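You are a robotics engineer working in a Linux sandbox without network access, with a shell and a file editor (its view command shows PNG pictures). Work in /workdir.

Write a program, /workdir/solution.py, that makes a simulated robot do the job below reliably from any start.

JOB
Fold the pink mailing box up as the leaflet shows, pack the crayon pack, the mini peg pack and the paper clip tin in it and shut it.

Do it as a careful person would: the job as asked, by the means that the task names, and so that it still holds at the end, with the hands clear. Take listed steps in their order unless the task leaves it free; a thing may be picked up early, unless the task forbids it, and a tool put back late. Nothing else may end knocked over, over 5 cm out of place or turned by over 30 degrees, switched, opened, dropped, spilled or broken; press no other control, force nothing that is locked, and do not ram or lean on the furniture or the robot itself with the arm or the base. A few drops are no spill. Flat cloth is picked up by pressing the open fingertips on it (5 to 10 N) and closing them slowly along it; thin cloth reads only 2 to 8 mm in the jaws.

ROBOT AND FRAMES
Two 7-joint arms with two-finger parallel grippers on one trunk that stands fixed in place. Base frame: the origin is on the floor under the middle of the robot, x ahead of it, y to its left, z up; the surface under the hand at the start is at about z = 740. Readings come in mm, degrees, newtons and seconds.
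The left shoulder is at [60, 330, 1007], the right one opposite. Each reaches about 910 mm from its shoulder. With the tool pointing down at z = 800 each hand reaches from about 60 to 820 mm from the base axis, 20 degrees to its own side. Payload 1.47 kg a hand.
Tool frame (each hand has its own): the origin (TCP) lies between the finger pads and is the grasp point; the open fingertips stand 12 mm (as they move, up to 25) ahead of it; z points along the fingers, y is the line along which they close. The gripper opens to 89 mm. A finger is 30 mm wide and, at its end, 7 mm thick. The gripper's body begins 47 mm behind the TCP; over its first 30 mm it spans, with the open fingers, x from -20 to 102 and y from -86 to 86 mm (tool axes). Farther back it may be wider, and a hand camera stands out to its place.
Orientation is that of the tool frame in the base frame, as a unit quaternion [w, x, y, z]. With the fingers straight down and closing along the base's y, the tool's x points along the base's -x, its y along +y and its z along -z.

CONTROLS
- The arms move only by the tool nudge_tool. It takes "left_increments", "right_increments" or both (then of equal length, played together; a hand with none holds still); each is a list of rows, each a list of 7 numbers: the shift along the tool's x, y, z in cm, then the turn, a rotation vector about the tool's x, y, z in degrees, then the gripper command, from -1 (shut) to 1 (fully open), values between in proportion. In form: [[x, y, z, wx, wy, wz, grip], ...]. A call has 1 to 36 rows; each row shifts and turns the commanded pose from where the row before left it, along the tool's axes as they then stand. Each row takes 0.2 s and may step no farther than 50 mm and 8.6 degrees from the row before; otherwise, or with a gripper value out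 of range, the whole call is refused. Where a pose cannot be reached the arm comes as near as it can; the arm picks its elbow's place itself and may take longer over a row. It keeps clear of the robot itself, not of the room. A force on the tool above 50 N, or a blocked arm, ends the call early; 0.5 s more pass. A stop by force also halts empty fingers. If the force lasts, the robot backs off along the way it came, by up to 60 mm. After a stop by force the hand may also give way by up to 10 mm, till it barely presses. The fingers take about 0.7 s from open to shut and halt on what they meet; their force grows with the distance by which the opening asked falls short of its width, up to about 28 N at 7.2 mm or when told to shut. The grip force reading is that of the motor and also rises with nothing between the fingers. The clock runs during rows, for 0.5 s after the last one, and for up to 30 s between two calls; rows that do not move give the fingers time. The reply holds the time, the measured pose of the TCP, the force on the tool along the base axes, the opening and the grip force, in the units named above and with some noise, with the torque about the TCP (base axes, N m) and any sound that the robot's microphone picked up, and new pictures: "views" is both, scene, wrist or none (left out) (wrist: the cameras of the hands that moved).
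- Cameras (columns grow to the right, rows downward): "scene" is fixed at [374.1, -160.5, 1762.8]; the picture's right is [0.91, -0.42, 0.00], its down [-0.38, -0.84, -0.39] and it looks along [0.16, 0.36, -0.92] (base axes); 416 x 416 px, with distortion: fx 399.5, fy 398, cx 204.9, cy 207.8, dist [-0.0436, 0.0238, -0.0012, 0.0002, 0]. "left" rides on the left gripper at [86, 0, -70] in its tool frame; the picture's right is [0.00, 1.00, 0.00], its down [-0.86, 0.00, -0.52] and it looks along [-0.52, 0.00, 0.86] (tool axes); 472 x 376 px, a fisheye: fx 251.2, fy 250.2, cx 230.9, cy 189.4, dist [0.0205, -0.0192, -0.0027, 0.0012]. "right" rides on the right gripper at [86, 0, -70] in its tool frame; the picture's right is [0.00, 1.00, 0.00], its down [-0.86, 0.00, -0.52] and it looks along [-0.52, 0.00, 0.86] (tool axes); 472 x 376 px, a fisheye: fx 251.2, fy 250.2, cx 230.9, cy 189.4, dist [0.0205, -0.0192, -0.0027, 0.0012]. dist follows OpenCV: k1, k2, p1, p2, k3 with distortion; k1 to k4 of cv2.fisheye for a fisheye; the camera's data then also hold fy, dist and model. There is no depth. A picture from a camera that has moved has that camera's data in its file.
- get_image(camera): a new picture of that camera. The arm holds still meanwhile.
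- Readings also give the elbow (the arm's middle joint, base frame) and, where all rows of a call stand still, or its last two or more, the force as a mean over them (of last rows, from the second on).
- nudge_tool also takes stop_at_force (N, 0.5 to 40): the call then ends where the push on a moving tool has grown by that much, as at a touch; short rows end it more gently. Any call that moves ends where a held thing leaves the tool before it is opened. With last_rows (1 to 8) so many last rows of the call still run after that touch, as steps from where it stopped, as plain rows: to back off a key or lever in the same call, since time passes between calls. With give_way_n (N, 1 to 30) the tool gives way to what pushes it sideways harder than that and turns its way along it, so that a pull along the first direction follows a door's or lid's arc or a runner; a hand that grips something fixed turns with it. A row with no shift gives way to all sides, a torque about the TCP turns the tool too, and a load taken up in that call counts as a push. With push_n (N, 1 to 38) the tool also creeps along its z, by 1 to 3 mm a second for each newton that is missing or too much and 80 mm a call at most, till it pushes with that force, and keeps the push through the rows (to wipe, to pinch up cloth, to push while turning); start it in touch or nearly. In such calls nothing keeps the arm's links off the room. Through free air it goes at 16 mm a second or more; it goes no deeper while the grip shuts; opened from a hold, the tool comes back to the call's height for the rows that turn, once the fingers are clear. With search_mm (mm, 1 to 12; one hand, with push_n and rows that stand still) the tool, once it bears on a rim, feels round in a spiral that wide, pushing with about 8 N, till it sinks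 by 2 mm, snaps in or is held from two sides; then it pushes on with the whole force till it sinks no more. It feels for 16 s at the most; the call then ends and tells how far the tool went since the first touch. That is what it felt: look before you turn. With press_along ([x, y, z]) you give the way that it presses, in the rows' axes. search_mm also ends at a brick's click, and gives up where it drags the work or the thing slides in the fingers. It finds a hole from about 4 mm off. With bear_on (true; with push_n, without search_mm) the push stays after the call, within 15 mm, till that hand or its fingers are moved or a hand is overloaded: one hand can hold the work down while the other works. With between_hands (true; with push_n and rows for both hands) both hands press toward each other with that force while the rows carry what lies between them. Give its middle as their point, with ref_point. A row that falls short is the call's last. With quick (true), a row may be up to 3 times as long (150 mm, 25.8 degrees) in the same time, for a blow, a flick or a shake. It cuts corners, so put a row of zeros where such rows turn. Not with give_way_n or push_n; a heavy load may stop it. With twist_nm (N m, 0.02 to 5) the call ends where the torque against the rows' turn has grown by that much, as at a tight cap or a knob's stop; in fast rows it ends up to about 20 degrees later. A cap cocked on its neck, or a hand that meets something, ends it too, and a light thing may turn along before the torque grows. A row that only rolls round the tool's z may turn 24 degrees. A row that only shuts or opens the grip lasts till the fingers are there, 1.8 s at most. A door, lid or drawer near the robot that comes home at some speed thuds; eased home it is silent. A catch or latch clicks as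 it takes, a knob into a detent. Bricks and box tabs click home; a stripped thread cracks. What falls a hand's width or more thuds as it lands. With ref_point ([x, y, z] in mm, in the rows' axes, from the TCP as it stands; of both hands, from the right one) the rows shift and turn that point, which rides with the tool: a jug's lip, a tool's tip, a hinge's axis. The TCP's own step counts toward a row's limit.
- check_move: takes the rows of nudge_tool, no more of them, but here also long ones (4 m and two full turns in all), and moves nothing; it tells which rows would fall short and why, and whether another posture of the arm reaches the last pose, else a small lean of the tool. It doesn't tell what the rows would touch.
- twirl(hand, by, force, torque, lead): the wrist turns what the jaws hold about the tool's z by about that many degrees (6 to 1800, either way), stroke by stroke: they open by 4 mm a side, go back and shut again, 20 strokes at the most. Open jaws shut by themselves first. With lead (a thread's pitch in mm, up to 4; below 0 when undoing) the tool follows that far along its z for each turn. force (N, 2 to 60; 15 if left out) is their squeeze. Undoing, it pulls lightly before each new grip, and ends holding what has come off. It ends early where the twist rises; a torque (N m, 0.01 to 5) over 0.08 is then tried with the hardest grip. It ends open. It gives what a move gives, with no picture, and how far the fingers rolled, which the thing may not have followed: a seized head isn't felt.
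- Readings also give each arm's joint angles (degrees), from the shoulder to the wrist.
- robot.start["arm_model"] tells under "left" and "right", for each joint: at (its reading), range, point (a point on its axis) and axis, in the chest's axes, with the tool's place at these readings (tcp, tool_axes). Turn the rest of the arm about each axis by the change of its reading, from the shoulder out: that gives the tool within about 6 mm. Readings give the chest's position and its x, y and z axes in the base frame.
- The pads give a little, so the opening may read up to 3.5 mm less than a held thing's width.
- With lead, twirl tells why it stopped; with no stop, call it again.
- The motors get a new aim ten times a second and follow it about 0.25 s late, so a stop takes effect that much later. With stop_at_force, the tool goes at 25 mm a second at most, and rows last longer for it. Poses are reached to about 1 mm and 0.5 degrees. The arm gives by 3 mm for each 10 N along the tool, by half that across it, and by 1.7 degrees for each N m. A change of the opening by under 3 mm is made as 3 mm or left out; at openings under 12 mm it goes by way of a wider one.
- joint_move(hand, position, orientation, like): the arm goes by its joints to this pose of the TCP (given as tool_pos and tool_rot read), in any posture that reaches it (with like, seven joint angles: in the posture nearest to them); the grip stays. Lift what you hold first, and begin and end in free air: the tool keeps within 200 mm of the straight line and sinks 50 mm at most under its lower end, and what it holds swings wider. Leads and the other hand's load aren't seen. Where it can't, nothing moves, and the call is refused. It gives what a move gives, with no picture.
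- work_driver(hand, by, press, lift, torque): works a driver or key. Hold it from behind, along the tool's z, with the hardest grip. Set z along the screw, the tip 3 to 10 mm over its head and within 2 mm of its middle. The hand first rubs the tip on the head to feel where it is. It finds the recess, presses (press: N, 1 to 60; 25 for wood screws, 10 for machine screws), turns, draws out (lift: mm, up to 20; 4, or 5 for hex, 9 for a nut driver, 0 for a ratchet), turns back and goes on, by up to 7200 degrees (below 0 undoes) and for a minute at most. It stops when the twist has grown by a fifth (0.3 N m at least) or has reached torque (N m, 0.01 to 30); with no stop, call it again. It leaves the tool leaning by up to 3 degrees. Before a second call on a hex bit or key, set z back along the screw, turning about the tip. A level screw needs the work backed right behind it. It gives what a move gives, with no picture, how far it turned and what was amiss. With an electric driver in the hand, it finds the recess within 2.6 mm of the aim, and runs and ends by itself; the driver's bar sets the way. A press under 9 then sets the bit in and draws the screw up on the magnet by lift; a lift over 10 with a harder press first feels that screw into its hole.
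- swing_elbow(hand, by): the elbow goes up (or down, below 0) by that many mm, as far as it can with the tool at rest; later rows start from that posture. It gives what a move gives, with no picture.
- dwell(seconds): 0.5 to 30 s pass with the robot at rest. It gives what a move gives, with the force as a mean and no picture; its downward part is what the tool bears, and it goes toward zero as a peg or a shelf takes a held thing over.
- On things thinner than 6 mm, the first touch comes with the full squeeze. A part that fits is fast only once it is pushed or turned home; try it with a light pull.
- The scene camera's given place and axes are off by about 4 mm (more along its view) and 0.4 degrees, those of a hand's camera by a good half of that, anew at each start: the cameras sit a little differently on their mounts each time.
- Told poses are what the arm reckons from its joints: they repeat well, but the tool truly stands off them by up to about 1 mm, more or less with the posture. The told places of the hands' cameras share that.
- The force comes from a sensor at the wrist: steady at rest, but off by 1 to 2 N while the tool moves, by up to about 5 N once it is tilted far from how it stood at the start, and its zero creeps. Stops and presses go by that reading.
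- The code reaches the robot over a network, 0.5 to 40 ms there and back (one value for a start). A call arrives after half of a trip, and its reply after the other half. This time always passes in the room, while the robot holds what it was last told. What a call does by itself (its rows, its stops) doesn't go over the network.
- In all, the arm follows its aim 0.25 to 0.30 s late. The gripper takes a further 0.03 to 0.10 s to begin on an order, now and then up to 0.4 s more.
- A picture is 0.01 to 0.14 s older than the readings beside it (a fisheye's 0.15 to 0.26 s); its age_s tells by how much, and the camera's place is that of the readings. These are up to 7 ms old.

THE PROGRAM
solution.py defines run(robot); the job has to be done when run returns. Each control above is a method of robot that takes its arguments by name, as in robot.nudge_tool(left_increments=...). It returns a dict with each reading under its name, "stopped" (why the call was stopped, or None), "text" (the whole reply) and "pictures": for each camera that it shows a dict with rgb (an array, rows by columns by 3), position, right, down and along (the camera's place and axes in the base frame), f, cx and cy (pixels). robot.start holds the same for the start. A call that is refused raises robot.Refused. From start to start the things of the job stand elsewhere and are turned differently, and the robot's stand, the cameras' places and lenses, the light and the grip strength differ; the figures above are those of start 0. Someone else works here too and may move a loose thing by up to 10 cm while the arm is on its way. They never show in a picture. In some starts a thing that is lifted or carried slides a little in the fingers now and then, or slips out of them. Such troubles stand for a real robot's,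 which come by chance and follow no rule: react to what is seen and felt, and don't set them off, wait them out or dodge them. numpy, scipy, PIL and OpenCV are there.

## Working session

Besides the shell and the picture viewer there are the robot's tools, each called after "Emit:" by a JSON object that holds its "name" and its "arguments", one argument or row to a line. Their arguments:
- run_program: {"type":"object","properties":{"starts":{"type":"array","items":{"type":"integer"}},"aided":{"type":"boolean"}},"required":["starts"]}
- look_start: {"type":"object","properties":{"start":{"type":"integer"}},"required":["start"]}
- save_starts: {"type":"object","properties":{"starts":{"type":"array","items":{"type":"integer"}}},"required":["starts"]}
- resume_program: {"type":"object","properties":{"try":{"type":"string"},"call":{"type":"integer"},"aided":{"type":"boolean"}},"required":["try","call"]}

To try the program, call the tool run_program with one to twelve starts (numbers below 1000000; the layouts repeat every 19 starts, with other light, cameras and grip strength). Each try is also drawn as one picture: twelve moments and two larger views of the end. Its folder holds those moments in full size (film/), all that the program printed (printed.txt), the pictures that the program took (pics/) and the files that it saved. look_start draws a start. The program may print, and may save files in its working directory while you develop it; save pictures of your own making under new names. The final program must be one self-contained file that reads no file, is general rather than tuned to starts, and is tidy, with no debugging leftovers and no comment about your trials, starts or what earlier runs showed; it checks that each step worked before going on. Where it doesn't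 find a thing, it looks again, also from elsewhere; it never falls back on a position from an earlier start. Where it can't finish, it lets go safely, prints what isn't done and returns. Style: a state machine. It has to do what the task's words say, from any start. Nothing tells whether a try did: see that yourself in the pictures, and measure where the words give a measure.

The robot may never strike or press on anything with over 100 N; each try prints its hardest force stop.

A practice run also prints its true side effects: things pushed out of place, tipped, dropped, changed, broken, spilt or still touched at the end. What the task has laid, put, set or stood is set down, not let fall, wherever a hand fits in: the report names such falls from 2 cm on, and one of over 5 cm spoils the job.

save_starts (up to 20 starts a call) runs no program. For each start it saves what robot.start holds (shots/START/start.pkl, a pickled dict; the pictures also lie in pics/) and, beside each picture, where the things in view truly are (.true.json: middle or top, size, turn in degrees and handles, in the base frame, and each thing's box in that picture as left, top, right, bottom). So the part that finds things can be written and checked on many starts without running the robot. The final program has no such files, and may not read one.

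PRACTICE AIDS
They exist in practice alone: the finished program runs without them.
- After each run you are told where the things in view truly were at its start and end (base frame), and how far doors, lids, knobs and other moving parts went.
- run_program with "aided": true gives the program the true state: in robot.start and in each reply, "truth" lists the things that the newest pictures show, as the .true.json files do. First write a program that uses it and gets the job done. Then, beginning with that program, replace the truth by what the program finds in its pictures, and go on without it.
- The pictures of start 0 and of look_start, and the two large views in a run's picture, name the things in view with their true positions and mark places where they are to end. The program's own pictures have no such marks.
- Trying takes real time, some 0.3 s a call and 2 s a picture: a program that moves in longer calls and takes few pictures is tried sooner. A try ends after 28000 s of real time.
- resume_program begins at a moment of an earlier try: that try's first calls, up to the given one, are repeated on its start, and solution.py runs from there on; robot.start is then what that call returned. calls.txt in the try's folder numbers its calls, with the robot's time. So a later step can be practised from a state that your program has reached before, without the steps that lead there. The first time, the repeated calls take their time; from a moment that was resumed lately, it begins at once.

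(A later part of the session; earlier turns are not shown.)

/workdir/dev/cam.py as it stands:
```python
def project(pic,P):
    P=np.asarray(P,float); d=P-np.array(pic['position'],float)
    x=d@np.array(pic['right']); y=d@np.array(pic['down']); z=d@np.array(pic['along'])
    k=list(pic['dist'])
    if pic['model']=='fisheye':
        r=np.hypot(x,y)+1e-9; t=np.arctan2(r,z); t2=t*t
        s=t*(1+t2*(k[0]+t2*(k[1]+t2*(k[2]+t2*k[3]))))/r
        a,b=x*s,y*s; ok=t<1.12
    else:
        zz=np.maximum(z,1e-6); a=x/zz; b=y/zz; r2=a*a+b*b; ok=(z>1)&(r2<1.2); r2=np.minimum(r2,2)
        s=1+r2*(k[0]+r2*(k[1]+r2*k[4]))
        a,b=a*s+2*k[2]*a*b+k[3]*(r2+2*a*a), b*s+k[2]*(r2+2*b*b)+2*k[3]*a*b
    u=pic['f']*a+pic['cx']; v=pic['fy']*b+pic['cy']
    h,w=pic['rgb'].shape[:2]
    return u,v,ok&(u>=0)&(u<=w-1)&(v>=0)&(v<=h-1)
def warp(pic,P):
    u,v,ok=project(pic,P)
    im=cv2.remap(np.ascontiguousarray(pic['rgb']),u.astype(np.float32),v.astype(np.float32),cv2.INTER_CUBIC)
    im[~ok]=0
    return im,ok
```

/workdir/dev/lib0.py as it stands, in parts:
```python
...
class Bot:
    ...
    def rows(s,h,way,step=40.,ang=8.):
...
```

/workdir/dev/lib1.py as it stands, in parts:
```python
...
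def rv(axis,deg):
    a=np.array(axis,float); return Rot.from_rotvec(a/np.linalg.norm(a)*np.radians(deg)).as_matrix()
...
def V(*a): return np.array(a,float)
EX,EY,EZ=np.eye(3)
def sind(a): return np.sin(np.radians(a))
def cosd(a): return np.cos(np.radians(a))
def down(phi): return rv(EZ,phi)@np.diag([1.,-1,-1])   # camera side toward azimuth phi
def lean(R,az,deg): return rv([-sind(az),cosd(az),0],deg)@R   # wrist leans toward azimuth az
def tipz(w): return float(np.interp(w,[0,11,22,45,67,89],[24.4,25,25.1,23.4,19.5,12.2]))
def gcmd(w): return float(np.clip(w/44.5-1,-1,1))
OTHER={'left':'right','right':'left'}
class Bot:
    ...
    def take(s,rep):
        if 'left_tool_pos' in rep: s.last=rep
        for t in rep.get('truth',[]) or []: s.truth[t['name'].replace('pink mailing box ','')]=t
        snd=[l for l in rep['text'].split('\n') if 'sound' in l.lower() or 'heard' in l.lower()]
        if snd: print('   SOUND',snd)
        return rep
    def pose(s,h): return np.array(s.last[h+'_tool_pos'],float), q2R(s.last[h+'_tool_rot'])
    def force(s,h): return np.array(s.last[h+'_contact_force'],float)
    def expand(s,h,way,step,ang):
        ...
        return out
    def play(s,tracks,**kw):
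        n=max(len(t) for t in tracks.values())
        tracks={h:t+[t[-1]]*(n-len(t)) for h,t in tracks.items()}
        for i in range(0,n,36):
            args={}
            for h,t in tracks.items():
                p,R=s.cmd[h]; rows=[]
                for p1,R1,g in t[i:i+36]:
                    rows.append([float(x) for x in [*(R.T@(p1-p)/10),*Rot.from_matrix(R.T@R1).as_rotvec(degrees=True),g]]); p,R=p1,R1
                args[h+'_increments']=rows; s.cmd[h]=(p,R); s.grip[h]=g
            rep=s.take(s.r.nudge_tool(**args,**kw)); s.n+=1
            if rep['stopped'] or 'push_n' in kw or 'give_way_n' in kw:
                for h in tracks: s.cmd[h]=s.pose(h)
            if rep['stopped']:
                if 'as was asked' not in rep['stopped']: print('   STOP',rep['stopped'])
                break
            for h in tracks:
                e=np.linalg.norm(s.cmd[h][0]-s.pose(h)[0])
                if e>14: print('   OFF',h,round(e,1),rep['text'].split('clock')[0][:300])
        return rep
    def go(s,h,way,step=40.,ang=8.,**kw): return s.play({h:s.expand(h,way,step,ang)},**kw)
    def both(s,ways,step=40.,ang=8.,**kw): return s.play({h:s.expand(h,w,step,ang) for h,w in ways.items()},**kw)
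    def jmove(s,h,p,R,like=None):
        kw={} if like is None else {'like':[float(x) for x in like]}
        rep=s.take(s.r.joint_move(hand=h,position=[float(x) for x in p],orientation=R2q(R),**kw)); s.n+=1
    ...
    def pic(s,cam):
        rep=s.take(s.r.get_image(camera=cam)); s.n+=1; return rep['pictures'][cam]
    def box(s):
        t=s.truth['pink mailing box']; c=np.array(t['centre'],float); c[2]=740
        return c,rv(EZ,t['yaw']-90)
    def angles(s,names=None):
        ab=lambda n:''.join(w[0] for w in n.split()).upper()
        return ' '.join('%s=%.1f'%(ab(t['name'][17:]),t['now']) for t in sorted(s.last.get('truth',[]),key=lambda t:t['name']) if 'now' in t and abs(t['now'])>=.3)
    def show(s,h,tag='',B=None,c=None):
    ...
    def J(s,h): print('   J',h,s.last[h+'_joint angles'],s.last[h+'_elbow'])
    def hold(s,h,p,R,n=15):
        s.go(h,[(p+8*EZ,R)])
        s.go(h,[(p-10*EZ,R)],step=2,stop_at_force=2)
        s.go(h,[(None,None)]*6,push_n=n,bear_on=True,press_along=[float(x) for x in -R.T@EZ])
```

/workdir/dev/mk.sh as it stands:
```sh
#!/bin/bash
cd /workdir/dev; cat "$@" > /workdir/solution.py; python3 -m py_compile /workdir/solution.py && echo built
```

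Emit:
{"name": "run_program", "arguments": {
  "starts": [11],
  "aided": true
}}

```text
start 11: the program ran to its end; ended at 53 s after 33 calls; force stops 0; side effects: none; picture: runs/012_start11/film.png
truly, at the start (base frame, mm): pink mailing box middle [465.0, -10.0, 741.0], turned 88.0 degrees; crayon pack middle [601.0, -243.0, 748.0], turned 169.0 degrees; pink mailing box inside top [463.0, -10.0, 743.0], turned 88.0 degrees; mini peg pack middle [699.0, 345.0, 748.0], turned 152.0 degrees; paper clip tin middle [719.0, -213.0, 748.0], turned 115.0 degrees; pink mailing box right side middle [469.0, 103.0, 741.0], turned to -0.0 degrees (shut 90.0, open 0.0); pink mailing box right back ear middle [377.0, 106.0, 741.0], turned to 0.0 degrees (shut 90.0, open 0.0); pink mailing box left side middle [461.0, -123.0, 741.0], turned to -0.0 degrees (shut 90.0, open 0.0); pink mailing box right front ear middle [561.0, 100.0, 741.0], turned to -0.0 degrees (shut 90.0, open 0.0); pink mailing box left back ear middle [368.0, -119.0, 741.0], turned to 0.0 degrees (shut 90.0, open 0.0); pink mailing box back wall middle [372.0, -6.0, 741.0], turned to -0.0 degrees (shut 90.0, open 0.0); pink mailing box right lid wing middle [284.0, 98.0, 741.0], turned to 0.0 degrees (shut 90.0, open 0.0); pink mailing box left front ear middle [553.0, -126.0, 741.0], turned to -0.0 degrees (shut 90.0, open 0.0); pink mailing box front wall middle [558.0, -13.0, 741.0], turned to -0.0 degrees (shut 90.0, open 0.0); pink mailing box left lid wing middle [277.0, -105.0, 741.0], turned to 0.0 degrees (shut 90.0, open 0.0); pink mailing box wall top middle [588.0, -14.0, 741.0], turned to -0.0 degrees (shut 90.0, open 0.0)
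truly, at the end (base frame, mm): pink mailing box middle [474.0, -107.0, 741.0], turned 91.0 degrees; crayon pack middle [605.0, -261.0, 748.0], turned -173.0 degrees; pink mailing box inside top [473.0, -107.0, 743.0], turned 91.0 degrees; mini peg pack middle [699.0, 345.0, 748.0], turned 152.0 degrees; paper clip tin middle [719.0, -213.0, 748.0], turned 115.0 degrees; pink mailing box right side middle [472.0, 6.0, 742.0], turned to 0.2 degrees (shut 90.0, open 0.0); pink mailing box right back ear middle [380.0, 5.0, 742.0], turned to 0.2 degrees (shut 90.0, open 0.0); pink mailing box back wall middle [381.0, -108.0, 742.0], turned to 0.0 degrees (shut 90.0, open 0.0); pink mailing box right front ear middle [565.0, 8.0, 742.0], turned to -0.0 degrees (shut 90.0, open 0.0); pink mailing box front wall middle [568.0, -105.0, 742.0], turned to 0.0 degrees (shut 90.0, open 0.0); pink mailing box right lid wing middle [288.0, -9.0, 742.0], turned to 0.0 degrees (shut 90.0, open 0.0); pink mailing box lid middle [293.0, -110.0, 742.0], turned to -0.0 degrees (shut 90.0, open 0.0); pink mailing box wall top middle [598.0, -104.0, 742.0], turned to 0.0 degrees (shut 90.0, open 0.0); pink mailing box left side middle [477.0, -220.0, 742.0], turned to 0.2 degrees (shut 90.0, open 0.0); pink mailing box left back ear middle [384.0, -221.0, 742.0], turned to 0.2 degrees (shut 90.0, open 0.0); pink mailing box inner wall middle [627.0, -104.0, 742.0], turned to -0.0 degrees (shut 90.0, open 0.0)
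truly, parts that move: pink mailing box right side turns from 90 (shut) to 0 (open) degrees: -0 at the start, -0 to 0.2 on the way, 0.2 at the end; pink mailing box right back ear turns from 90 (shut) to 0 (open) degrees: 0 at the start, 0 to 0.2 on the way, 0.2 at the end; pink mailing box left side turns from 90 (shut) to 0 (open) degrees: -0 at the start, -0 to 0.2 on the way, 0.2 at the end; pink mailing box right front ear turns from 90 (shut) to 0 (open) degrees: -0 at the start, -0 to -0 on the way, -0 at the end; pink mailing box left back ear turns from 90 (shut) to 0 (open) degrees: 0 at the start, 0 to 0.2 on the way, 0.2 at the end; pink mailing box back wall turns from 90 (shut) to 0 (open) degrees: -0 at the start, -0 to 0.1 on the way, 0 at the end; pink mailing box right lid wing turns from 90 (shut) to 0 (open) degrees: 0 at the start, 0 to 0 on the way, 0 at the end; pink mailing box left front ear turns from 90 (shut) to 0 (open) degrees: -0 at the start, -0 to -0 on the way, 0 at the end
4 n3 r p [-30.3   0.6  15. ] F [-1.3 -1.4  4.5] w 88.8 |  [465.0, -10.0, 741.0] 88.0 0
5  r p [-29.  -29.5  15.1] F [-0.5  1.6  2.9] w 88.8 |  [466.0, -23.0, 741.0] 88.0 0
6  r p [-28.8 -29.9  15.1] F [0.3 0.5 2.8] w 88.8 |  [466.0, -23.0, 741.0] 88.0 0
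10 n10 r p [-30.8   1.3  14.9] F [-3.7 -3.1 12.6] w 89.2 |  [466.0, -23.0, 741.0] 88.0 0
11  r p [-28.4 -24.4  14.2] F [0.4 3.7 8.7] w 90.0 |  [468.0, -41.0, 741.0] 89.0 0
12  r p [-26.4 -26.   13.5] F [1.8 2.5 9.6] w 90.4 |  [467.0, -42.0, 741.0] 89.0 0
16 n3 r p [-33.4  -2.9  27.1] F [-1.3 -1.3  4.5] w 0.0 |  [467.0, -42.0, 741.0] 89.0 0
17  r p [-32.6 -32.5  27.3] F [-0.   1.1  2.5] w 0.0 |  [468.0, -56.0, 741.0] 89.0 0
21 n10 r p [-29.9   0.8  27.1] F [-3.5 -3.4 12.2] w 0.0 |  [468.0, -55.0, 741.0] 89.0 0
22  r p [-27.9 -23.4  27. ] F [-1.   4.7 10.3] w 0.0 |  [470.0, -76.0, 741.0] 89.0 0
26 n3 r p [-25.1  -6.1  30.6] F [-0.5 -0.8  3.2] w 0.0 |  [470.0, -76.0, 741.0] 89.0 0
27  r p [-24.6 -35.3  30.6] F [0.  1.6 3.1] w 0.0 |  [471.0, -89.0, 741.0] 90.0 0
31 n10 r p [-24.3   0.2  30.4] F [-3.1 -4.  12.9] w 0.0 |  [471.0, -89.0, 741.0] 90.0 0
32  r p [-22.6 -24.2  30.6] F [0.1 3.7 8.9] w 0.0 |  [474.0, -106.0, 741.0] 91.0 0
```

```bash
cd /workdir/dev; cat > fold1.py <<'EOF'
SIDE={'left':1,'right':-1}
HAND={1:'left',-1:'right'}
CL=24.4
def az_of(v): return np.degrees(np.arctan2(v[1],v[0]))
class Job(Bot):
    def __init__(s,robot):
        super().__init__(robot); s.locate()
    def locate(s):
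        s.c,s.B=s.box()
        ref={'right side':(0,86.5),'left side':(0,-86.5),'back wall':(-66.5,0),'front wall':(66.5,0)}
        names=[t['name'][17:] for t in s.last['truth']]
        P=[(ref[n],s.truth[n]['pivot'][:2]) for n in ref if n in names]+[((0,0),s.c[:2])]
        if len(P)>=3:
            A=np.array([p[0] for p in P],float); Q=np.array([p[1] for p in P],float); a=A-A.mean(0); q=Q-Q.mean(0)
            th=np.degrees(np.arctan2((a[:,0]*q[:,1]-a[:,1]*q[:,0]).sum(),(a*q).sum()))
            s.B=rv(EZ,th); s.c[:2]=Q.mean(0)-s.B[:2,:2]@A.mean(0)
    def T(s,p,R,off=(0,0,CL)): return (s.c+s.B@(V(*p)-R@V(*off)),s.B@R)
    def tip(s,h,off=(0,0,CL)):
        p,R=s.pose(h); return s.B.T@(p+R@V(*off)-s.c)
    def log(s,h,tag,off=(0,0,CL)):
        t=s.truth['pink mailing box']
        print(s.n,tag,s.tip(h,off),'F',s.B.T@s.force(h),s.angles(),'@',[int(x) for x in t['centre']],int(t['yaw']),t['tilt'] or '')
    def rise(s,h,z=150):
        p,R=s.cmd[h]
        if p[2]<740+z: s.go(h,[(p-R[:,2]*20,None),(V(*(p-R[:,2]*20)[:2],740+z),None)])
    def away(s,h):
        s.rise(h); s.go(h,[(V(s.c[0]-30,s.c[1]+SIDE[h]*290,940),down(0))])
    def over(s,h,p,R,g=-1,z=140):
        s.rise(h,z); s.go(h,[(V(p[0],p[1],max(p[2],740+z)),R,g)])
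    def press(s,h,p,R,off,n,g=-1):
        P,Q=s.T(p,R,off); s.over(h,P,Q,g); s.hold(h,P,Q,n)
    def scoop(s,h,hinge,out,L,top=45,n=12,phi=None):
        hinge=V(*hinge); out=V(*out); az=az_of(out)
        R=lean(down(phi),az,12); w=30; sg=np.sign(R[:,1]@out); off=(0,sg*w/2,tipz(w))
        P,Q=s.T(hinge+out*(L+7),R,off)
        s.over(h,P,Q,gcmd(w)); s.go(h,[(P+EZ*8,Q)])
        s.go(h,[(P-EZ*8,Q)],step=2,stop_at_force=2)
        s.go(h,[(s.cmd[h][0]-s.B@out*14,None)],step=1,stop_at_force=2); s.log(h,'edge',off)
        al=lambda a:[float(x) for x in R.T@(-out*cosd(a)-EZ*sind(a))]
        s.go(h,[(None,None)]*4,push_n=n,press_along=al(0))
        a0=0
        for a1 in (12,28,top):
            p0=s.cmd[h][0]
            way=[(p0+s.B@(out*L*(cosd(a)-cosd(a0))+EZ*L*(sind(a)-sind(a0))),None) for a in np.linspace(a0,a1,8)[1:]]
            s.go(h,way,push_n=n,press_along=al((a0+a1)/2)); a0=a1
        s.log(h,'scooped',off)
        s.go(h,[(s.cmd[h][0]+s.B@(out*30+EZ*5),None)],step=8)
    def bend(s,h,hinge,out,L,top,phi,r=40,tilt=40,wait=8,a0=12):
        hinge=V(*hinge); out=V(*out); az=az_of(out)
        R=lean(down(phi),az,tilt); sg=np.sign(R[:,1]@out); off=(0,-sg*6.2,CL)
        def P(a,r=r): return s.T(hinge+out*(r*cosd(a)+1.5*sind(a))+EZ*(r*sind(a)-1.5*cosd(a)),R,off)
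        start=s.T(hinge+out*(L+8)+EZ*9,R,off)
        s.go(h,[(start[0]+EZ*30,start[1],-1),start])
        s.go(h,[P(a) for a in np.linspace(a0+4,top,int((top-a0)/8)+1)]+[(None,None)]*2,step=10); s.log(h,'bent',off)
        if wait: s.take(s.r.dwell(seconds=wait))
        s.go(h,[P(a) for a in np.linspace(top,50,8)]+[P(45,L+20)],step=12); s.log(h,'rest',off)
    def side(s,sg):
        h=HAND[sg]; o=OTHER[h]
        s.away(h)
        s.press(o,(0,-sg*35,3),lean(down(0),-sg*90,10),(0,sg*6.2,CL),30)
        s.scoop(h,(0,sg*86.5,1.5),(0,sg,0),52,phi=0)
        s.bend(h,(0,sg*86.5,1.5),(0,sg,0),52,128,phi=0)
        s.away(h)
    def ear(s,sg,fr,top=150,wait=5):
        h=HAND[sg]; R=down(0)
        def P(psi,r=38,z=22):
            d=V(fr*cosd(psi),-sg*sind(psi),0); n=V(-fr*sind(psi),-sg*cosd(psi),0)
            return s.T(V(fr*63.5,sg*(86.5+4),z)+r*d-n*(1.5+15*abs(n[0])+9*abs(n[1])),R)
        p0=P(-25)
        s.over(h,*p0); s.go(h,[p0])
        for a0,a1 in [(-25,45),(45,90),(90,120),(120,top)]:
            s.go(h,[P(a) for a in np.linspace(a0,a1,int((a1-a0)/8)+2)[1:]],step=10); s.log(h,'ear%d'%a1)
        s.take(s.r.dwell(seconds=wait))
        s.go(h,[P(a) for a in np.linspace(top,60,9)],step=12); s.rise(h); s.log(h,'rest')
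EOF
cat > e5.py <<'EOF'
def run(robot):
    s=Job(robot)
    s.both({'left':[(V(430,290,990),down(-135),-1),(None,down(0))],'right':[(V(430,-290,990),down(100),-1),(None,down(0))]})
    s.go('right',[(V(480,-30,1080),lean(down(0),0,-15),1)]); s.pic('right'); print(len(s.last['truth']))
    s.locate()
    s.side(-1); s.locate(); s.side(1); s.locate()
    for sg in (-1,1):
        o=OTHER[HAND[sg]]
        s.away(HAND[sg])
        s.press(o,(-140,0,3),down(0),(0,0,tipz(70)),25,gcmd(70))
        s.ear(sg,1)
        s.away(HAND[sg])
        s.press(o,(130,0,3),down(0),(0,0,tipz(70)),25,gcmd(70))
        s.ear(sg,-1)
    s.away('left'); s.away('right'); print('calls',s.n)
EOF
sed -i "s/'%s=%.1f'%(ab/'%s=%.0f'%(ab/; s/abs(t\['now'\])>=.3)/abs(t['now'])>=1.5)/" lib1.py
./mk.sh lib1.py cam.py kin.py fold1.py e5.py
```

```text
built
```

Emit:
{"name": "run_program", "arguments": {
  "starts": [11],
  "aided": true
}}

```text
start 11: the program ran to its end; ended at 230 s after 107 calls; force stops 1, the hardest at 50 N; side effects: none; picture: runs/013_start11/film.png
truly, at the start (base frame, mm): pink mailing box middle [465.0, -10.0, 741.0], turned 88.0 degrees; crayon pack middle [601.0, -243.0, 748.0], turned 169.0 degrees; pink mailing box inside top [463.0, -10.0, 743.0], turned 88.0 degrees; mini peg pack middle [699.0, 345.0, 748.0], turned 152.0 degrees; paper clip tin middle [719.0, -213.0, 748.0], turned 115.0 degrees; pink mailing box right side middle [469.0, 103.0, 741.0], turned to -0.0 degrees (shut 90.0, open 0.0); pink mailing box right back ear middle [377.0, 106.0, 741.0], turned to 0.0 degrees (shut 90.0, open 0.0); pink mailing box left side middle [461.0, -123.0, 741.0], turned to -0.0 degrees (shut 90.0, open 0.0); pink mailing box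 right front ear middle [561.0, 100.0, 741.0], turned to -0.0 degrees (shut 90.0, open 0.0); pink mailing box left back ear middle [368.0, -119.0, 741.0], turned to 0.0 degrees (shut 90.0, open 0.0); pink mailing box back wall middle [372.0, -6.0, 741.0], turned to -0.0 degrees (shut 90.0, open 0.0); pink mailing box right lid wing middle [284.0, 98.0, 741.0], turned to 0.0 degrees (shut 90.0, open 0.0); pink mailing box left front ear middle [553.0, -126.0, 741.0], turned to -0.0 degrees (shut 90.0, open 0.0); pink mailing box front wall middle [558.0, -13.0, 741.0], turned to -0.0 degrees (shut 90.0, open 0.0); pink mailing box left lid wing middle [277.0, -105.0, 741.0], turned to 0.0 degrees (shut 90.0, open 0.0); pink mailing box wall top middle [588.0, -14.0, 741.0], turned to -0.0 degrees (shut 90.0, open 0.0)
truly, at the end (base frame, mm): pink mailing box middle [486.0, -10.0, 742.0], turned 92.0 degrees; crayon pack middle [601.0, -243.0, 748.0], turned 169.0 degrees; pink mailing box inside top [484.0, -10.0, 743.0], turned 92.0 degrees; mini peg pack middle [699.0, 345.0, 748.0], turned 152.0 degrees; paper clip tin middle [719.0, -213.0, 748.0], turned 115.0 degrees; pink mailing box right side middle [482.0, 103.0, 742.0], turned to -0.0 degrees (shut 90.0, open 0.0); pink mailing box left side middle [489.0, -106.0, 767.0], turned to 70.8 degrees (shut 90.0, open 0.0); pink mailing box right back ear middle [390.0, 100.0, 742.0], turned to 1.0 degrees (shut 90.0, open 0.0); pink mailing box left back ear middle [423.0, -80.0, 776.0], turned to 87.5 degrees (shut 90.0, open 0.0); pink mailing box right front ear middle [575.0, 105.0, 742.0], turned to 0.3 degrees (shut 90.0, open 0.0); pink mailing box left front ear middle [581.0, -102.0, 767.0], turned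 to 2.1 degrees (shut 90.0, open 0.0); pink mailing box left lid wing middle [305.0, -118.0, 742.0], turned to 0.4 degrees (shut 90.0, open 0.0); pink mailing box right lid wing middle [298.0, 86.0, 742.0], turned to 0.3 degrees (shut 90.0, open 0.0); pink mailing box back wall middle [393.0, -13.0, 742.0], turned to -0.2 degrees (shut 90.0, open 0.0); pink mailing box front wall middle [579.0, -8.0, 742.0], turned to 0.1 degrees (shut 90.0, open 0.0); pink mailing box lid middle [305.0, -16.0, 742.0], turned to 0.1 degrees (shut 90.0, open 0.0)
truly, parts that move: pink mailing box right side turns from 90 (shut) to 0 (open) degrees: -0 at the start, -0 to 0.1 on the way, -0 at the end; pink mailing box right back ear turns from 90 (shut) to 0 (open) degrees: 0 at the start, 0 to 1.1 on the way, 1 at the end; pink mailing box left side turns from 90 (shut) to 0 (open) degrees: -0 at the start, -0 to 138.8 on the way, 70.8 at the end; pink mailing box right front ear turns from 90 (shut) to 0 (open) degrees: -0 at the start, -0 to 0.3 on the way, 0.3 at the end; pink mailing box left back ear turns from 90 (shut) to 0 (open) degrees: 0 at the start, -3.6 to 150.6 on the way, 87.5 at the end; pink mailing box back wall turns from 90 (shut) to 0 (open) degrees: -0 at the start, -1 to 2.9 on the way, -0.2 at the end; pink mailing box right lid wing turns from 90 (shut) to 0 (open) degrees: 0 at the start, 0 to 0.3 on the way, 0.3 at the end; pink mailing box left front ear turns from 90 (shut) to 0 (open) degrees: -0 at the start, -4 to 23.8 on the way, 2.1 at the end
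7.4   1.4] F [ 0.  -0.4  0.1] LS=77 @ [471, -7, 741] 88 
36 scooped [-1.3 63.4 12.8] F [ 1.3 16.5 -5.4] LS=77 @ [472, -15, 741] 88 
39 bent [-2.5 50.9 39.1] F [ 0.4 -0.9  0. ] LS=77 @ [472, -14, 741] 88 
40 rest [ -1.6 126.5  57.1] F [ 0.4 -1.1  0. ] LS=77 @ [472, -14, 741] 88 
   OFF left 15.0 
   OFF left 15.1 
51 ear45 [106.3 -78.   25.2] F [ 1.  -3.5  0.6] FW=-5 LFE=18 LS=108 @ [473, -14, 743] 88 2
   OFF right 19.2 
52 ear90 [ 93.8 -60.4  33.3] F [ 10.  -12.7  14.2] BW=3 FW=-13 IW=3 LBE=-4 LFE=24 LS=121 WT=6 @ [472, -8, 746] 90 4
53 ear120 [ 63.6 -48.7  26.6] F [ 1.6 -8.6  9.8] LBE=-2 LFE=-4 LS=139 @ [470, -3, 741] 91 
54 ear150 [ 41.1 -56.3  25.6] F [ 1.3 -1.   2.3] LS=134 @ [471, -3, 741] 92 
56 rest [100.5 -66.4 127.5] F [0.1 0.1 0.2] LFE=5 LS=79 @ [471, -2, 742] 92 
   STOP stopped in row 2 (left hand): the held thing left the tool; the commanded pose is now the measured one
65 ear45 [-102.9  -76.5   23.5] F [-0.3 -1.3  0.1] LBE=26 LFE=5 LS=94 @ [473, -3, 742] 92 
66 ear90 [-79.2 -52.1  23.6] F [-1.1 -0.4  0.9] LBE=83 LFE=5 LS=92 @ [473, -3, 742] 92 
67 ear120 [-59.9 -47.2  23.6] F [-0.9  0.3  0.8] LBE=118 LFE=5 LS=84 @ [473, -3, 742] 92 
68 ear150 [-38.1 -55.4  23.3] F [-0.6  0.4  0.8] LBE=151 LFE=5 LS=74 @ [473, -3, 742] 92 
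70 rest [-98.4 -66.6 126.7] F [ 0.1 -0.1  0.5] LBE=88 LFE=5 LS=72 @ [473, -3, 742] 92 
   STOP stopped in row 2 (left hand): the held thing left the tool; the commanded pose is now the measured one
79 ear45 [101.6  77.8  21.4] F [-0.3 -0.2  0.2] LBE=88 @ [473, -3, 742] 92 
80 ear90 [78.8 52.5 20.7] F [-0.2 -0.2  0.1] LBE=88 @ [473, -3, 742] 92 
81 ear120 [59.2 47.8 21.2] F [-0.2 -0.3  0. ] LBE=88 @ [473, -3, 742] 92 
82 ear150 [37.7 57.2 21.2] F [-0.2 -0.3  0.1] LBE=88 @ [473, -3, 742] 92 
84 rest [ 97.   67.7 125.4] F [-0.1 -0.3  0. ] LBE=88 @ [473, -2, 742] 92 
   STOP stopped in row 2 (right hand): the held thing left the tool; the commanded pose is now the measured one
93 ear45 [-105.6   76.7   21. ] F [-0.2 -0.2  0.2] LFE=5 LS=72 @ [486, -2, 742] 94 
94 ear90 [-82.6  53.1  20.6] F [-0.1 -0.2  0.2] LBE=88 LFE=5 LS=72 @ [486, -2, 742] 94 
95 ear120 [-63.3  48.1  20.7] F [-0.3 -0.3  0.2] LBE=88 LFE=5 LS=72 @ [486, -2, 742] 94 
96 ear150 [-41.1  57.   21.4] F [-0.1 -0.4  0.2] LBE=88 LFE=5 LS=72 @ [486, -2, 742] 94 
98 rest [-102.    67.3  125.2] F [-0.1 -0.2  0.2] LBE=88 LFE=5 LS=72 @ [486, -2, 742] 94 
   STOP stopped in row 2 (right hand): the held thing left the tool; the commanded pose is now the measured one
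calls 101
```

```bash
cd /workdir; head -14 runs/013*/printed.txt | cut -c1-220; tail -1 runs/013*/calls.txt
```

```text
16
12 edge [  -0.1 -144.8    1.8] F [0.1 0.1 0.1]  @ [467, -11, 741] 88 
16 scooped [   0.4 -122.    39.3] F [-0.8 -9.8  5.6] LS=46 @ [467, -11, 741] 88 
19 bent [ -0.5 -59.9  33.2] F [ 0.3 -3.1  0.7] LS=131 @ [469, -10, 741] 88 
20 rest [  -1.  -133.5   50.3] F [0. 0. 0.] LS=77 @ [469, -10, 741] 88 
   OFF left 17.1 
   OFF left 15.3 
   OFF left 15.8 
   STOP stopped in row 3 (left hand): the force on the tool passed its limit at 50 N (the readings are from after the stop); the commanded pose is now the measured one
32 edge [ -3.6 147.4   1.4] F [ 0.  -0.4  0.1] LS=77 @ [471, -7, 741] 88 
36 scooped [-1.3 63.4 12.8] F [ 1.3 16.5 -5.4] LS=77 @ [472, -15, 741] 88 
39 bent [-2.5 50.9 39.1] F [ 0.4 -0.9  0. ] LS=77 @ [472, -14, 741] 88 
40 rest [ -1.6 126.5  57.1] F [ 0.4 -1.1  0. ] LS=77 @ [472, -14, 741] 88 
   OFF left 15.0 
107 229.7 s nudge_tool
```

```bash
cd /workdir/dev; python3 - <<'EOF'
s=open('lib1.py').read()
i=s.index('    def play('); j=s.index('    def go(')
s=s[:i]+'''    def play(s,tracks,**kw):
        n=max(len(t) for t in tracks.values())
        tracks={h:t+[t[-1]]*(n-len(t)) for h,t in tracks.items()}
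        args={}
        for h,t in tracks.items():
            p,R=s.cmd[h]; rows=[]
            for p1,R1,g in t[:36]:
                rows.append([float(x) for x in [*(R.T@(p1-p)/10),*Rot.from_matrix(R.T@R1).as_rotvec(degrees=True),g]]); p,R=p1,R1
            args[h+'_increments']=rows; s.cmd[h]=(p,R); s.grip[h]=g
        rep=s.take(s.r.nudge_tool(**args,**kw)); s.n+=1
        why=rep['stopped']; done=36
        for h in tracks:
            p,R=s.pose(h); e=np.linalg.norm(s.cmd[h][0]-p); er=np.degrees(Rot.from_matrix(R.T@s.cmd[h][1]).magnitude())
            if why or 'push_n' in kw or 'give_way_n' in kw: s.cmd[h]=(p,R)
            elif (e>2 or er>1.) and np.linalg.norm(s.force(h))<2.5:
                if e>20 or er>3: print('   OFF',h,round(e,1),round(er,1),rep['text'].split('clock')[0][:300])
                s.cmd[h]=(p,R)
        if why:
            if 'as was asked' not in why and 'left the tool' not in why: print('   STOP',why)
            if 'left the tool' not in why: return rep
            done=int(why.split('row ')[1].split()[0])-1
        if done<n: return s.play({h:s.expand(h,t[done:],48,8.4) for h,t in tracks.items()},**kw)
        return rep
'''+s[j:]
open('lib1.py','w').write(s)
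s=open('fold1.py').read()
i=s.index('    def ear(')
s=s[:i]+'''    def ear(s,sg,fr,top=150,wait=5):
        h=HAND[sg]; R=lean(down(0),az_of(V(fr,sg)),24)
        corners=np.array([R@V(x,y,0) for x in (-15,15) for y in (-6.2,6.2)])
        def P(psi,r=46):
            d=V(fr*cosd(psi),-sg*sind(psi),0); n=V(-fr*sind(psi),-sg*cosd(psi),0)
            k=corners[np.argmax(corners@n)]; reach=k@n
            z=np.interp(psi,[20,70],[13,22]); r=np.interp(psi,[0,90],[40,38])
            return s.T(V(fr*63.5,sg*(86.5+3),z)+r*d-n*(1.5+reach),R)
        p0=P(-25)
        s.over(h,*p0); s.go(h,[p0])
        for a0,a1 in [(-25,20),(20,45),(45,90),(90,top)]:
            s.go(h,[P(a) for a in np.linspace(a0,a1,int((a1-a0)/8)+2)[1:]],step=10); s.log(h,'ear%d'%a1)
        s.take(s.r.dwell(seconds=wait))
        s.go(h,[P(a) for a in np.linspace(top,60,9)],step=12); s.rise(h); s.log(h,'rest')
'''
s=s.replace("s.away(h)\n        s.press(o,(0,-sg*35,3),lean(down(0),-sg*90,10),(0,sg*6.2,CL),30)","s.away(h)\n        s.press(o,(0,-sg*35,3),lean(down(0),-sg*90,10),(0,sg*6.2,CL),30); s.locate()")
open('fold1.py','w').write(s)
s=open('e5.py').read()
s=s.replace("s.ear(sg,1)","s.locate(); s.ear(sg,1)").replace("s.ear(sg,-1)","s.locate(); s.ear(sg,-1)").replace("tipz(70)),25,gcmd(70)","tipz(60)),20,gcmd(60)")
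open('e5.py','w').write(s)
EOF
./mk.sh lib1.py cam.py kin.py fold1.py e5.py
```

```text
built
```

Emit:
{"name": "run_program", "arguments": {
  "starts": [11],
  "aided": true
}}

```text
start 11: the program ran to its end; ended at 235 s after 111 calls; force stops 0; side effects: none; picture: runs/014_start11/film.png
truly, at the start (base frame, mm): pink mailing box middle [465.0, -10.0, 741.0], turned 88.0 degrees; crayon pack middle [601.0, -243.0, 748.0], turned 169.0 degrees; pink mailing box inside top [463.0, -10.0, 743.0], turned 88.0 degrees; mini peg pack middle [699.0, 345.0, 748.0], turned 152.0 degrees; paper clip tin middle [719.0, -213.0, 748.0], turned 115.0 degrees; pink mailing box right side middle [469.0, 103.0, 741.0], turned to -0.0 degrees (shut 90.0, open 0.0); pink mailing box right back ear middle [377.0, 106.0, 741.0], turned to 0.0 degrees (shut 90.0, open 0.0); pink mailing box left side middle [461.0, -123.0, 741.0], turned to -0.0 degrees (shut 90.0, open 0.0); pink mailing box right front ear middle [561.0, 100.0, 741.0], turned to -0.0 degrees (shut 90.0, open 0.0); pink mailing box left back ear middle [368.0, -119.0, 741.0], turned to 0.0 degrees (shut 90.0, open 0.0); pink mailing box back wall middle [372.0, -6.0, 741.0], turned to -0.0 degrees (shut 90.0, open 0.0); pink mailing box right lid wing middle [284.0, 98.0, 741.0], turned to 0.0 degrees (shut 90.0, open 0.0); pink mailing box left front ear middle [553.0, -126.0, 741.0], turned to -0.0 degrees (shut 90.0, open 0.0); pink mailing box front wall middle [558.0, -13.0, 741.0], turned to -0.0 degrees (shut 90.0, open 0.0); pink mailing box left lid wing middle [277.0, -105.0, 741.0], turned to 0.0 degrees (shut 90.0, open 0.0); pink mailing box wall top middle [588.0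, -14.0, 741.0], turned to -0.0 degrees (shut 90.0, open 0.0)
truly, at the end (base frame, mm): pink mailing box middle [475.0, -10.0, 742.0], turned 88.0 degrees; crayon pack middle [601.0, -243.0, 748.0], turned 169.0 degrees; pink mailing box inside top [474.0, -10.0, 743.0], turned 88.0 degrees; mini peg pack middle [699.0, 345.0, 748.0], turned 152.0 degrees; paper clip tin middle [719.0, -213.0, 748.0], turned 115.0 degrees; pink mailing box left side middle [471.0, -105.0, 767.0], turned to 69.7 degrees (shut 90.0, open 0.0); pink mailing box right side middle [479.0, 86.0, 766.0], turned to 68.9 degrees (shut 90.0, open 0.0); pink mailing box right back ear middle [413.0, 62.0, 777.0], turned to 85.3 degrees (shut 90.0, open 0.0); pink mailing box left back ear middle [407.0, -75.0, 777.0], turned to 84.5 degrees (shut 90.0, open 0.0); pink mailing box left front ear middle [538.0, -81.0, 777.0], turned to 85.0 degrees (shut 90.0, open 0.0); pink mailing box right front ear middle [544.0, 56.0, 777.0], turned to 85.4 degrees (shut 90.0, open 0.0); pink mailing box right lid wing middle [295.0, 99.0, 742.0], turned to 0.2 degrees (shut 90.0, open 0.0); pink mailing box left lid wing middle [287.0, -104.0, 742.0], turned to 0.2 degrees (shut 90.0, open 0.0); pink mailing box back wall middle [382.0, -6.0, 742.0], turned to -0.0 degrees (shut 90.0, open 0.0); pink mailing box front wall middle [569.0, -13.0, 742.0], turned to -0.0 degrees (shut 90.0, open 0.0); pink mailing box lid middle [294.0, -2.0, 741.0], turned to 0.0 degrees (shut 90.0, open 0.0)
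truly, parts that move: pink mailing box right side turns from 90 (shut) to 0 (open) degrees: -0 at the start, -0 to 125.9 on the way, 68.9 at the end; pink mailing box right back ear turns from 90 (shut) to 0 (open) degrees: 0 at the start, 0 to 145.9 on the way, 85.3 at the end; pink mailing box left side turns from 90 (shut) to 0 (open) degrees: -0 at the start, -0 to 125.7 on the way, 69.7 at the end; pink mailing box right front ear turns from 90 (shut) to 0 (open) degrees: -0 at the start, -0 to 146.8 on the way, 85.4 at the end; pink mailing box left back ear turns from 90 (shut) to 0 (open) degrees: 0 at the start, 0 to 145.9 on the way, 84.5 at the end; pink mailing box back wall turns from 90 (shut) to 0 (open) degrees: -0 at the start, -0.8 to 0.6 on the way, -0 at the end; pink mailing box right lid wing turns from 90 (shut) to 0 (open) degrees: 0 at the start, 0 to 0.2 on the way, 0.2 at the end; pink mailing box left front ear turns from 90 (shut) to 0 (open) degrees: -0 at the start, -0 to 147 on the way, 85 at the end
 [  -1.1 -144.9    1.5] F [-0.   0.1  0.1]  @ [467, -11, 741] 88 
16 scooped [  -0.7 -121.    39.2] F [ -1.2 -10.1   5.4] LS=46 @ [467, -11, 741] 88 
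19 bent [ -0.  -64.1  34.2] F [ 1.4 -2.   2.2] LS=125 @ [467, -11, 741] 88 
20 rest [  -0.4 -138.5   51.3] F [-0.1 -0.1 -0.1] LS=74 @ [468, -11, 741] 88 
32 edge [ -0.6 145.1   1.5] F [ 0.1 -0.2  0. ] LS=74 @ [470, -9, 741] 88 
36 scooped [ -0.2 120.8  39.6] F [-1.8  9.8  6.2] LS=74 RS=47 @ [470, -9, 741] 88 
39 bent [ 1.1 63.8 35.5] F [2.1 1.2 2. ] LS=74 RS=125 @ [471, -9, 741] 88 
40 rest [ -0.8 138.5  51.4] F [ 0.3 -1.  -0.1] LS=74 RS=74 @ [471, -9, 741] 88 
51 ear20 [104.  -87.2  13.3] F [-0.4 -1.3 -0.2] LFE=19 LS=83 @ [471, -9, 742] 88 
52 ear45 [101.5 -72.5  18.2] F [ 0.3 -1.3 -0.2] LFE=42 LS=85 @ [471, -9, 743] 88 1
53 ear90 [ 79.6 -51.3  22.2] F [ 1.2 -0.3  0.3] LFE=90 LS=82 @ [471, -9, 742] 88 1
54 ear150 [ 37.4 -58.1  22.1] F [0.7 0.4 0.5] LFE=147 LS=69 @ [471, -9, 742] 88 
56 rest [102.4 -70.6 128.1] F [-0.4 -0.   0. ] LFE=85 LS=69 RS=74 @ [471, -9, 742] 88 
66 ear20 [-105.1  -86.3   14.3] F [ 0.4 -1.4  0.1] LBE=18 LFE=85 LS=85 RS=74 @ [473, -10, 742] 88 
67 ear45 [-102.4  -72.9   18.8] F [-0.5 -1.6  0.1] LBE=40 LFE=85 LS=85 RS=74 @ [473, -10, 742] 88 1
68 ear90 [-79.7 -51.1  23.4] F [-1.1 -0.4  0.5] LBE=88 LFE=85 LS=83 @ [473, -10, 742] 88 
69 ear150 [-37.8 -58.   23.2] F [-0.3  0.4  1. ] LBE=146 LFE=85 LS=70 RS=74 @ [473, -10, 742] 88 
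71 rest [-103.   -70.   129.3] F [ 0.2 -0.2  0.4] LBE=85 LFE=85 LS=70 RS=74 @ [473, -10, 742] 88 
81 ear20 [104.7  86.9  12.5] F [-0.   1.  -0.7] LBE=84 RFE=18 RS=83 @ [473, -10, 742] 88 
82 ear45 [102.   73.2  16.9] F [ 1.   0.8 -0.7] LBE=84 RFE=40 RS=84 @ [473, -10, 743] 88 1
83 ear90 [80.5 51.5 21.4] F [ 1.3  0.1 -0.4] LBE=84 RFE=89 RS=82 @ [473, -10, 742] 88 1
84 ear150 [38.  57.6 21.3] F [ 0.8 -0.9 -0.1] LBE=84 RFE=147 RS=69 @ [473, -10, 742] 88 
86 rest [102.1  69.5 127. ] F [ 0.1 -0.5 -0.9] LBE=84 RFE=86 RS=68 @ [474, -10, 742] 88 
96 ear20 [-104.8   86.6   12.1] F [0.4 0.2 0.1] LFE=85 LS=70 RBE=18 RFE=86 RS=85 @ [475, -9, 742] 88 
97 ear45 [-101.7   72.1   16.3] F [-0.4  0.5  0. ] LBE=84 LFE=85 RBE=42 RFE=85 RS=85 @ [475, -10, 742] 88 1
98 ear90 [-79.6  50.6  21.4] F [-0.6 -1.   0.6] LBE=84 LFE=85 RBE=89 RFE=85 RS=81 @ [475, -10, 742] 88 
99 ear150 [-37.8  57.1  21.4] F [-0.4 -1.3  1.2] LBE=84 LFE=85 RBE=146 RFE=85 RS=69 @ [475, -10, 742] 88 
101 rest [-103.4   69.2  127.4] F [ 0.6 -1.3  1.1] LFE=85 LS=70 RBE=85 RFE=85 RS=69 @ [475, -10, 742] 88 
calls 105
```

```bash
cd /workdir/dev; python3 - <<'EOF'
s=open('fold1.py').read()
s=s.replace("def scoop(s,h,hinge,out,L,top=45,n=12,phi=None):","def scoop(s,h,hinge,out,L,top=45,n=12,phi=None):").replace("for a1 in (12,28,top):","for a1 in (top*.27,top*.62,top):")
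s+='''
    def pad(s,a,z,lam,w,phi,b=0):
        """leading (inner) finger's pad tip edge at (a,b,z), hand leaning lam toward +a"""
        R=lean(down(phi),0,lam); sg=np.sign(R[0,1])
        return s.T((a,b,z),R,(0,-sg*w/2,tipz(w)))+(gcmd(w),)
'''
open('fold1.py','w').write(s)
EOF
cat > e6.py <<'EOF'
def run(robot):
    s=Job(robot); h='right'
    s.press('left',(-45,0,3),lean(down(90),180,35),(0,-6.2,CL),30); s.locate(); s.log('left','hold'); s.J('left')
    s.scoop(h,(66.5,0,1.5),(1,0,0),110.5,top=28,n=9,phi=-90); s.J(h); s.log(h,'rel')
    R=lean(down(-90),0,25); sg=np.sign(R[0,1]); off=(0,-sg*6.2,CL)
    P=lambda a,r:s.T((66.5+r*cosd(a)+1.5*sind(a),0,1.5+r*sind(a)-1.5*cosd(a)),R,off)
    st=s.T((184,0,7),R,off)
    s.go(h,[(st[0]+EZ*30,st[1],-1),st])
    for a0,a1 in [(4,30),(30,60),(60,75),(75,90)]:
        s.go(h,[P(a,np.interp(a,[4,30,60],[100,98,92])) for a in np.linspace(a0,a1,6)],step=10); s.log(h,'up%d'%a1,off)
    s.pic('right'); s.pic('left'); s.pic('scene')
    for g in (20,40,60,80):
        s.go(h,[s.T((65-35*sind(g)+1.5*cosd(g),0,57+35*cosd(g)+1.5*sind(g)),R,off)],step=4); s.log(h,'roll%d'%g,off)
    s.pic('right'); s.pic('left'); s.pic('scene'); print(s.n)
EOF
./mk.sh lib1.py cam.py kin.py fold1.py e6.py
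```

```text
built
```

Emit:
{"name": "resume_program", "arguments": {
  "try": "014_start11",
  "call": 111,
  "aided": true
}}

```text
start 11: the program ran to its end; ended at 276 s after 28 calls; force stops 0; side effects: parcel is still touched; picture: runs/015_start11/film.png
truly, at the start (base frame, mm): pink mailing box middle [465.0, -10.0, 741.0], turned 88.0 degrees; crayon pack middle [601.0, -243.0, 748.0], turned 169.0 degrees; pink mailing box inside top [463.0, -10.0, 743.0], turned 88.0 degrees; mini peg pack middle [699.0, 345.0, 748.0], turned 152.0 degrees; paper clip tin middle [719.0, -213.0, 748.0], turned 115.0 degrees; pink mailing box right side middle [469.0, 103.0, 741.0], turned to -0.0 degrees (shut 90.0, open 0.0); pink mailing box right back ear middle [377.0, 106.0, 741.0], turned to 0.0 degrees (shut 90.0, open 0.0); pink mailing box left side middle [461.0, -123.0, 741.0], turned to -0.0 degrees (shut 90.0, open 0.0); pink mailing box right front ear middle [561.0, 100.0, 741.0], turned to -0.0 degrees (shut 90.0, open 0.0); pink mailing box left back ear middle [368.0, -119.0, 741.0], turned to 0.0 degrees (shut 90.0, open 0.0); pink mailing box back wall middle [372.0, -6.0, 741.0], turned to -0.0 degrees (shut 90.0, open 0.0); pink mailing box right lid wing middle [284.0, 98.0, 741.0], turned to 0.0 degrees (shut 90.0, open 0.0); pink mailing box left front ear middle [553.0, -126.0, 741.0], turned to -0.0 degrees (shut 90.0, open 0.0); pink mailing box front wall middle [558.0, -13.0, 741.0], turned to -0.0 degrees (shut 90.0, open 0.0); pink mailing box left lid wing middle [277.0, -105.0, 741.0], turned to 0.0 degrees (shut 90.0, open 0.0); pink mailing box wall top middle [588.0, -14.0, 741.0], turned to -0.0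 degrees (shut 90.0, open 0.0)
truly, at the end (base frame, mm): pink mailing box middle [478.0, -12.0, 741.0], turned 88.0 degrees; crayon pack middle [601.0, -243.0, 748.0], turned 169.0 degrees; pink mailing box inside top [476.0, -12.0, 743.0], turned 88.0 degrees; mini peg pack middle [699.0, 345.0, 748.0], turned 152.0 degrees; paper clip tin middle [719.0, -213.0, 748.0], turned 115.0 degrees; pink mailing box back wall middle [384.0, -8.0, 741.0], turned to 0.2 degrees (shut 90.0, open 0.0); pink mailing box left back ear middle [409.0, -78.0, 776.0], turned to 84.4 degrees (shut 90.0, open 0.0); pink mailing box right back ear middle [414.0, 59.0, 777.0], turned to 85.3 degrees (shut 90.0, open 0.0); pink mailing box right front ear middle [546.0, 55.0, 777.0], turned to 85.4 degrees (shut 90.0, open 0.0); pink mailing box left front ear middle [541.0, -82.0, 776.0], turned to 85.0 degrees (shut 90.0, open 0.0); pink mailing box front wall middle [571.0, -15.0, 742.0], turned to -0.0 degrees (shut 90.0, open 0.0); pink mailing box left side middle [474.0, -107.0, 766.0], turned to 69.7 degrees (shut 90.0, open 0.0); pink mailing box right side middle [481.0, 84.0, 766.0], turned to 68.9 degrees (shut 90.0, open 0.0); pink mailing box wall top middle [601.0, -16.0, 742.0], turned to 3.0 degrees (shut 90.0, open 0.0); pink mailing box lid middle [296.0, -5.0, 742.0], turned to -0.1 degrees (shut 90.0, open 0.0); pink mailing box inner wall middle [630.0, -17.0, 743.0], turned to -1.6 degrees (shut 90.0, open 0.0)
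truly, parts that move: pink mailing box right side turns from 90 (shut) to 0 (open) degrees: -0 at the start, -0 to 125.9 on the way, 68.9 at the end; pink mailing box right back ear turns from 90 (shut) to 0 (open) degrees: 0 at the start, 0 to 145.9 on the way, 85.3 at the end; pink mailing box left side turns from 90 (shut) to 0 (open) degrees: -0 at the start, -0 to 125.7 on the way, 69.7 at the end; pink mailing box right front ear turns from 90 (shut) to 0 (open) degrees: -0 at the start, -0 to 146.8 on the way, 85.4 at the end; pink mailing box left back ear turns from 90 (shut) to 0 (open) degrees: 0 at the start, 0 to 145.9 on the way, 84.4 at the end; pink mailing box back wall turns from 90 (shut) to 0 (open) degrees: -0 at the start, -0.8 to 0.6 on the way, 0.2 at the end; pink mailing box right lid wing turns from 90 (shut) to 0 (open) degrees: 0 at the start, 0 to 0.2 on the way, 0.2 at the end; pink mailing box left front ear turns from 90 (shut) to 0 (open) degrees: -0 at the start, -0 to 147 on the way, 85 at the end
4 hold [-40.1   0.5   3.7] F [-8.2  5.5 30.6] LBE=84 LFE=85 LS=70 RBE=85 RFE=85 RS=69 @ [476, -10, 741] 88 
   J left [-71.9, -39.2, 125.5, 141.9, 2.2, -5.1, 151.5] [36.2, 118.1, 1215.0]
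8 edge [178.1   0.    1.7] F [ 1.7 -0.1  0.4] LBE=84 LFE=85 LS=70 RBE=85 RFE=85 RS=69 @ [477, -11, 741] 88 
12 scooped [157.5  -0.3  54.3] F [ 6.3 -0.5  2.4] FW=12 IW=14 LBE=84 LFE=85 LS=70 RBE=85 RFE=85 RS=69 WT=20 @ [477, -11, 741] 88 
   J right [21.9, 66.0, 11.3, 37.2, -4.1, 87.9, 120.3] [324.0, -213.1, 1078.9]
13 rel [169.2  -0.   59.9] F [0.1 0.  0.2] IW=-2 LBE=84 LFE=85 LS=70 RBE=85 RFE=85 RS=69 WT=3 @ [477, -11, 741] 88 
   OFF right 59.2 11.7 
   OFF right 13.2 11.6 
15 up30 [164.1  -0.7  57.1] F [ 0.1 -0.1  0.2] IW=-2 LBE=84 LFE=85 LS=70 RBE=85 RFE=85 RS=69 WT=3 @ [477, -11, 741] 88 
   OFF right 49.1 11.0 
16 up60 [162.1  -1.1  56.7] F [ 0.1 -0.1  0.3] IW=-2 LBE=84 LFE=85 LS=70 RBE=85 RFE=85 RS=69 WT=3 @ [477, -11, 741] 88 
   OFF right 53.0 7.1 
17 up75 [141.9  -1.   64.9] F [-0.1 -0.1  0.4] IW=-2 LBE=84 LFE=85 LS=70 RBE=85 RFE=85 RS=69 WT=3 @ [477, -11, 741] 88 
18 up90 [67.8 -0.6 94.1] F [ 0.1 -0.2  0.2] IW=-2 LBE=84 LFE=85 LS=70 RBE=85 RFE=85 RS=69 WT=3 @ [477, -12, 741] 88 
22 roll20 [54.3 -1.  90.8] F [ 0.  -0.1 -0.3] IW=-2 LBE=84 LFE=85 LS=70 RBE=85 RFE=85 RS=69 WT=3 @ [477, -12, 741] 88 
23 roll40 [43.7 -0.8 84.9] F [ 0.  -0.3  0.3] IW=-2 LBE=84 LFE=85 LS=70 RBE=85 RFE=85 RS=69 WT=3 @ [477, -12, 741] 88 
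24 roll60 [35.8 -1.3 76.9] F [ 0.1 -0.1  0.3] IW=-2 LBE=84 LFE=85 LS=70 RBE=85 RFE=85 RS=69 WT=3 @ [477, -12, 741] 88 
25 roll80 [31.2 -0.5 65.3] F [ 0.2 -0.1  0.5] IW=-2 LBE=84 LFE=85 LS=70 RBE=85 RFE=85 RS=69 WT=3 @ [478, -12, 741] 88 
28
```

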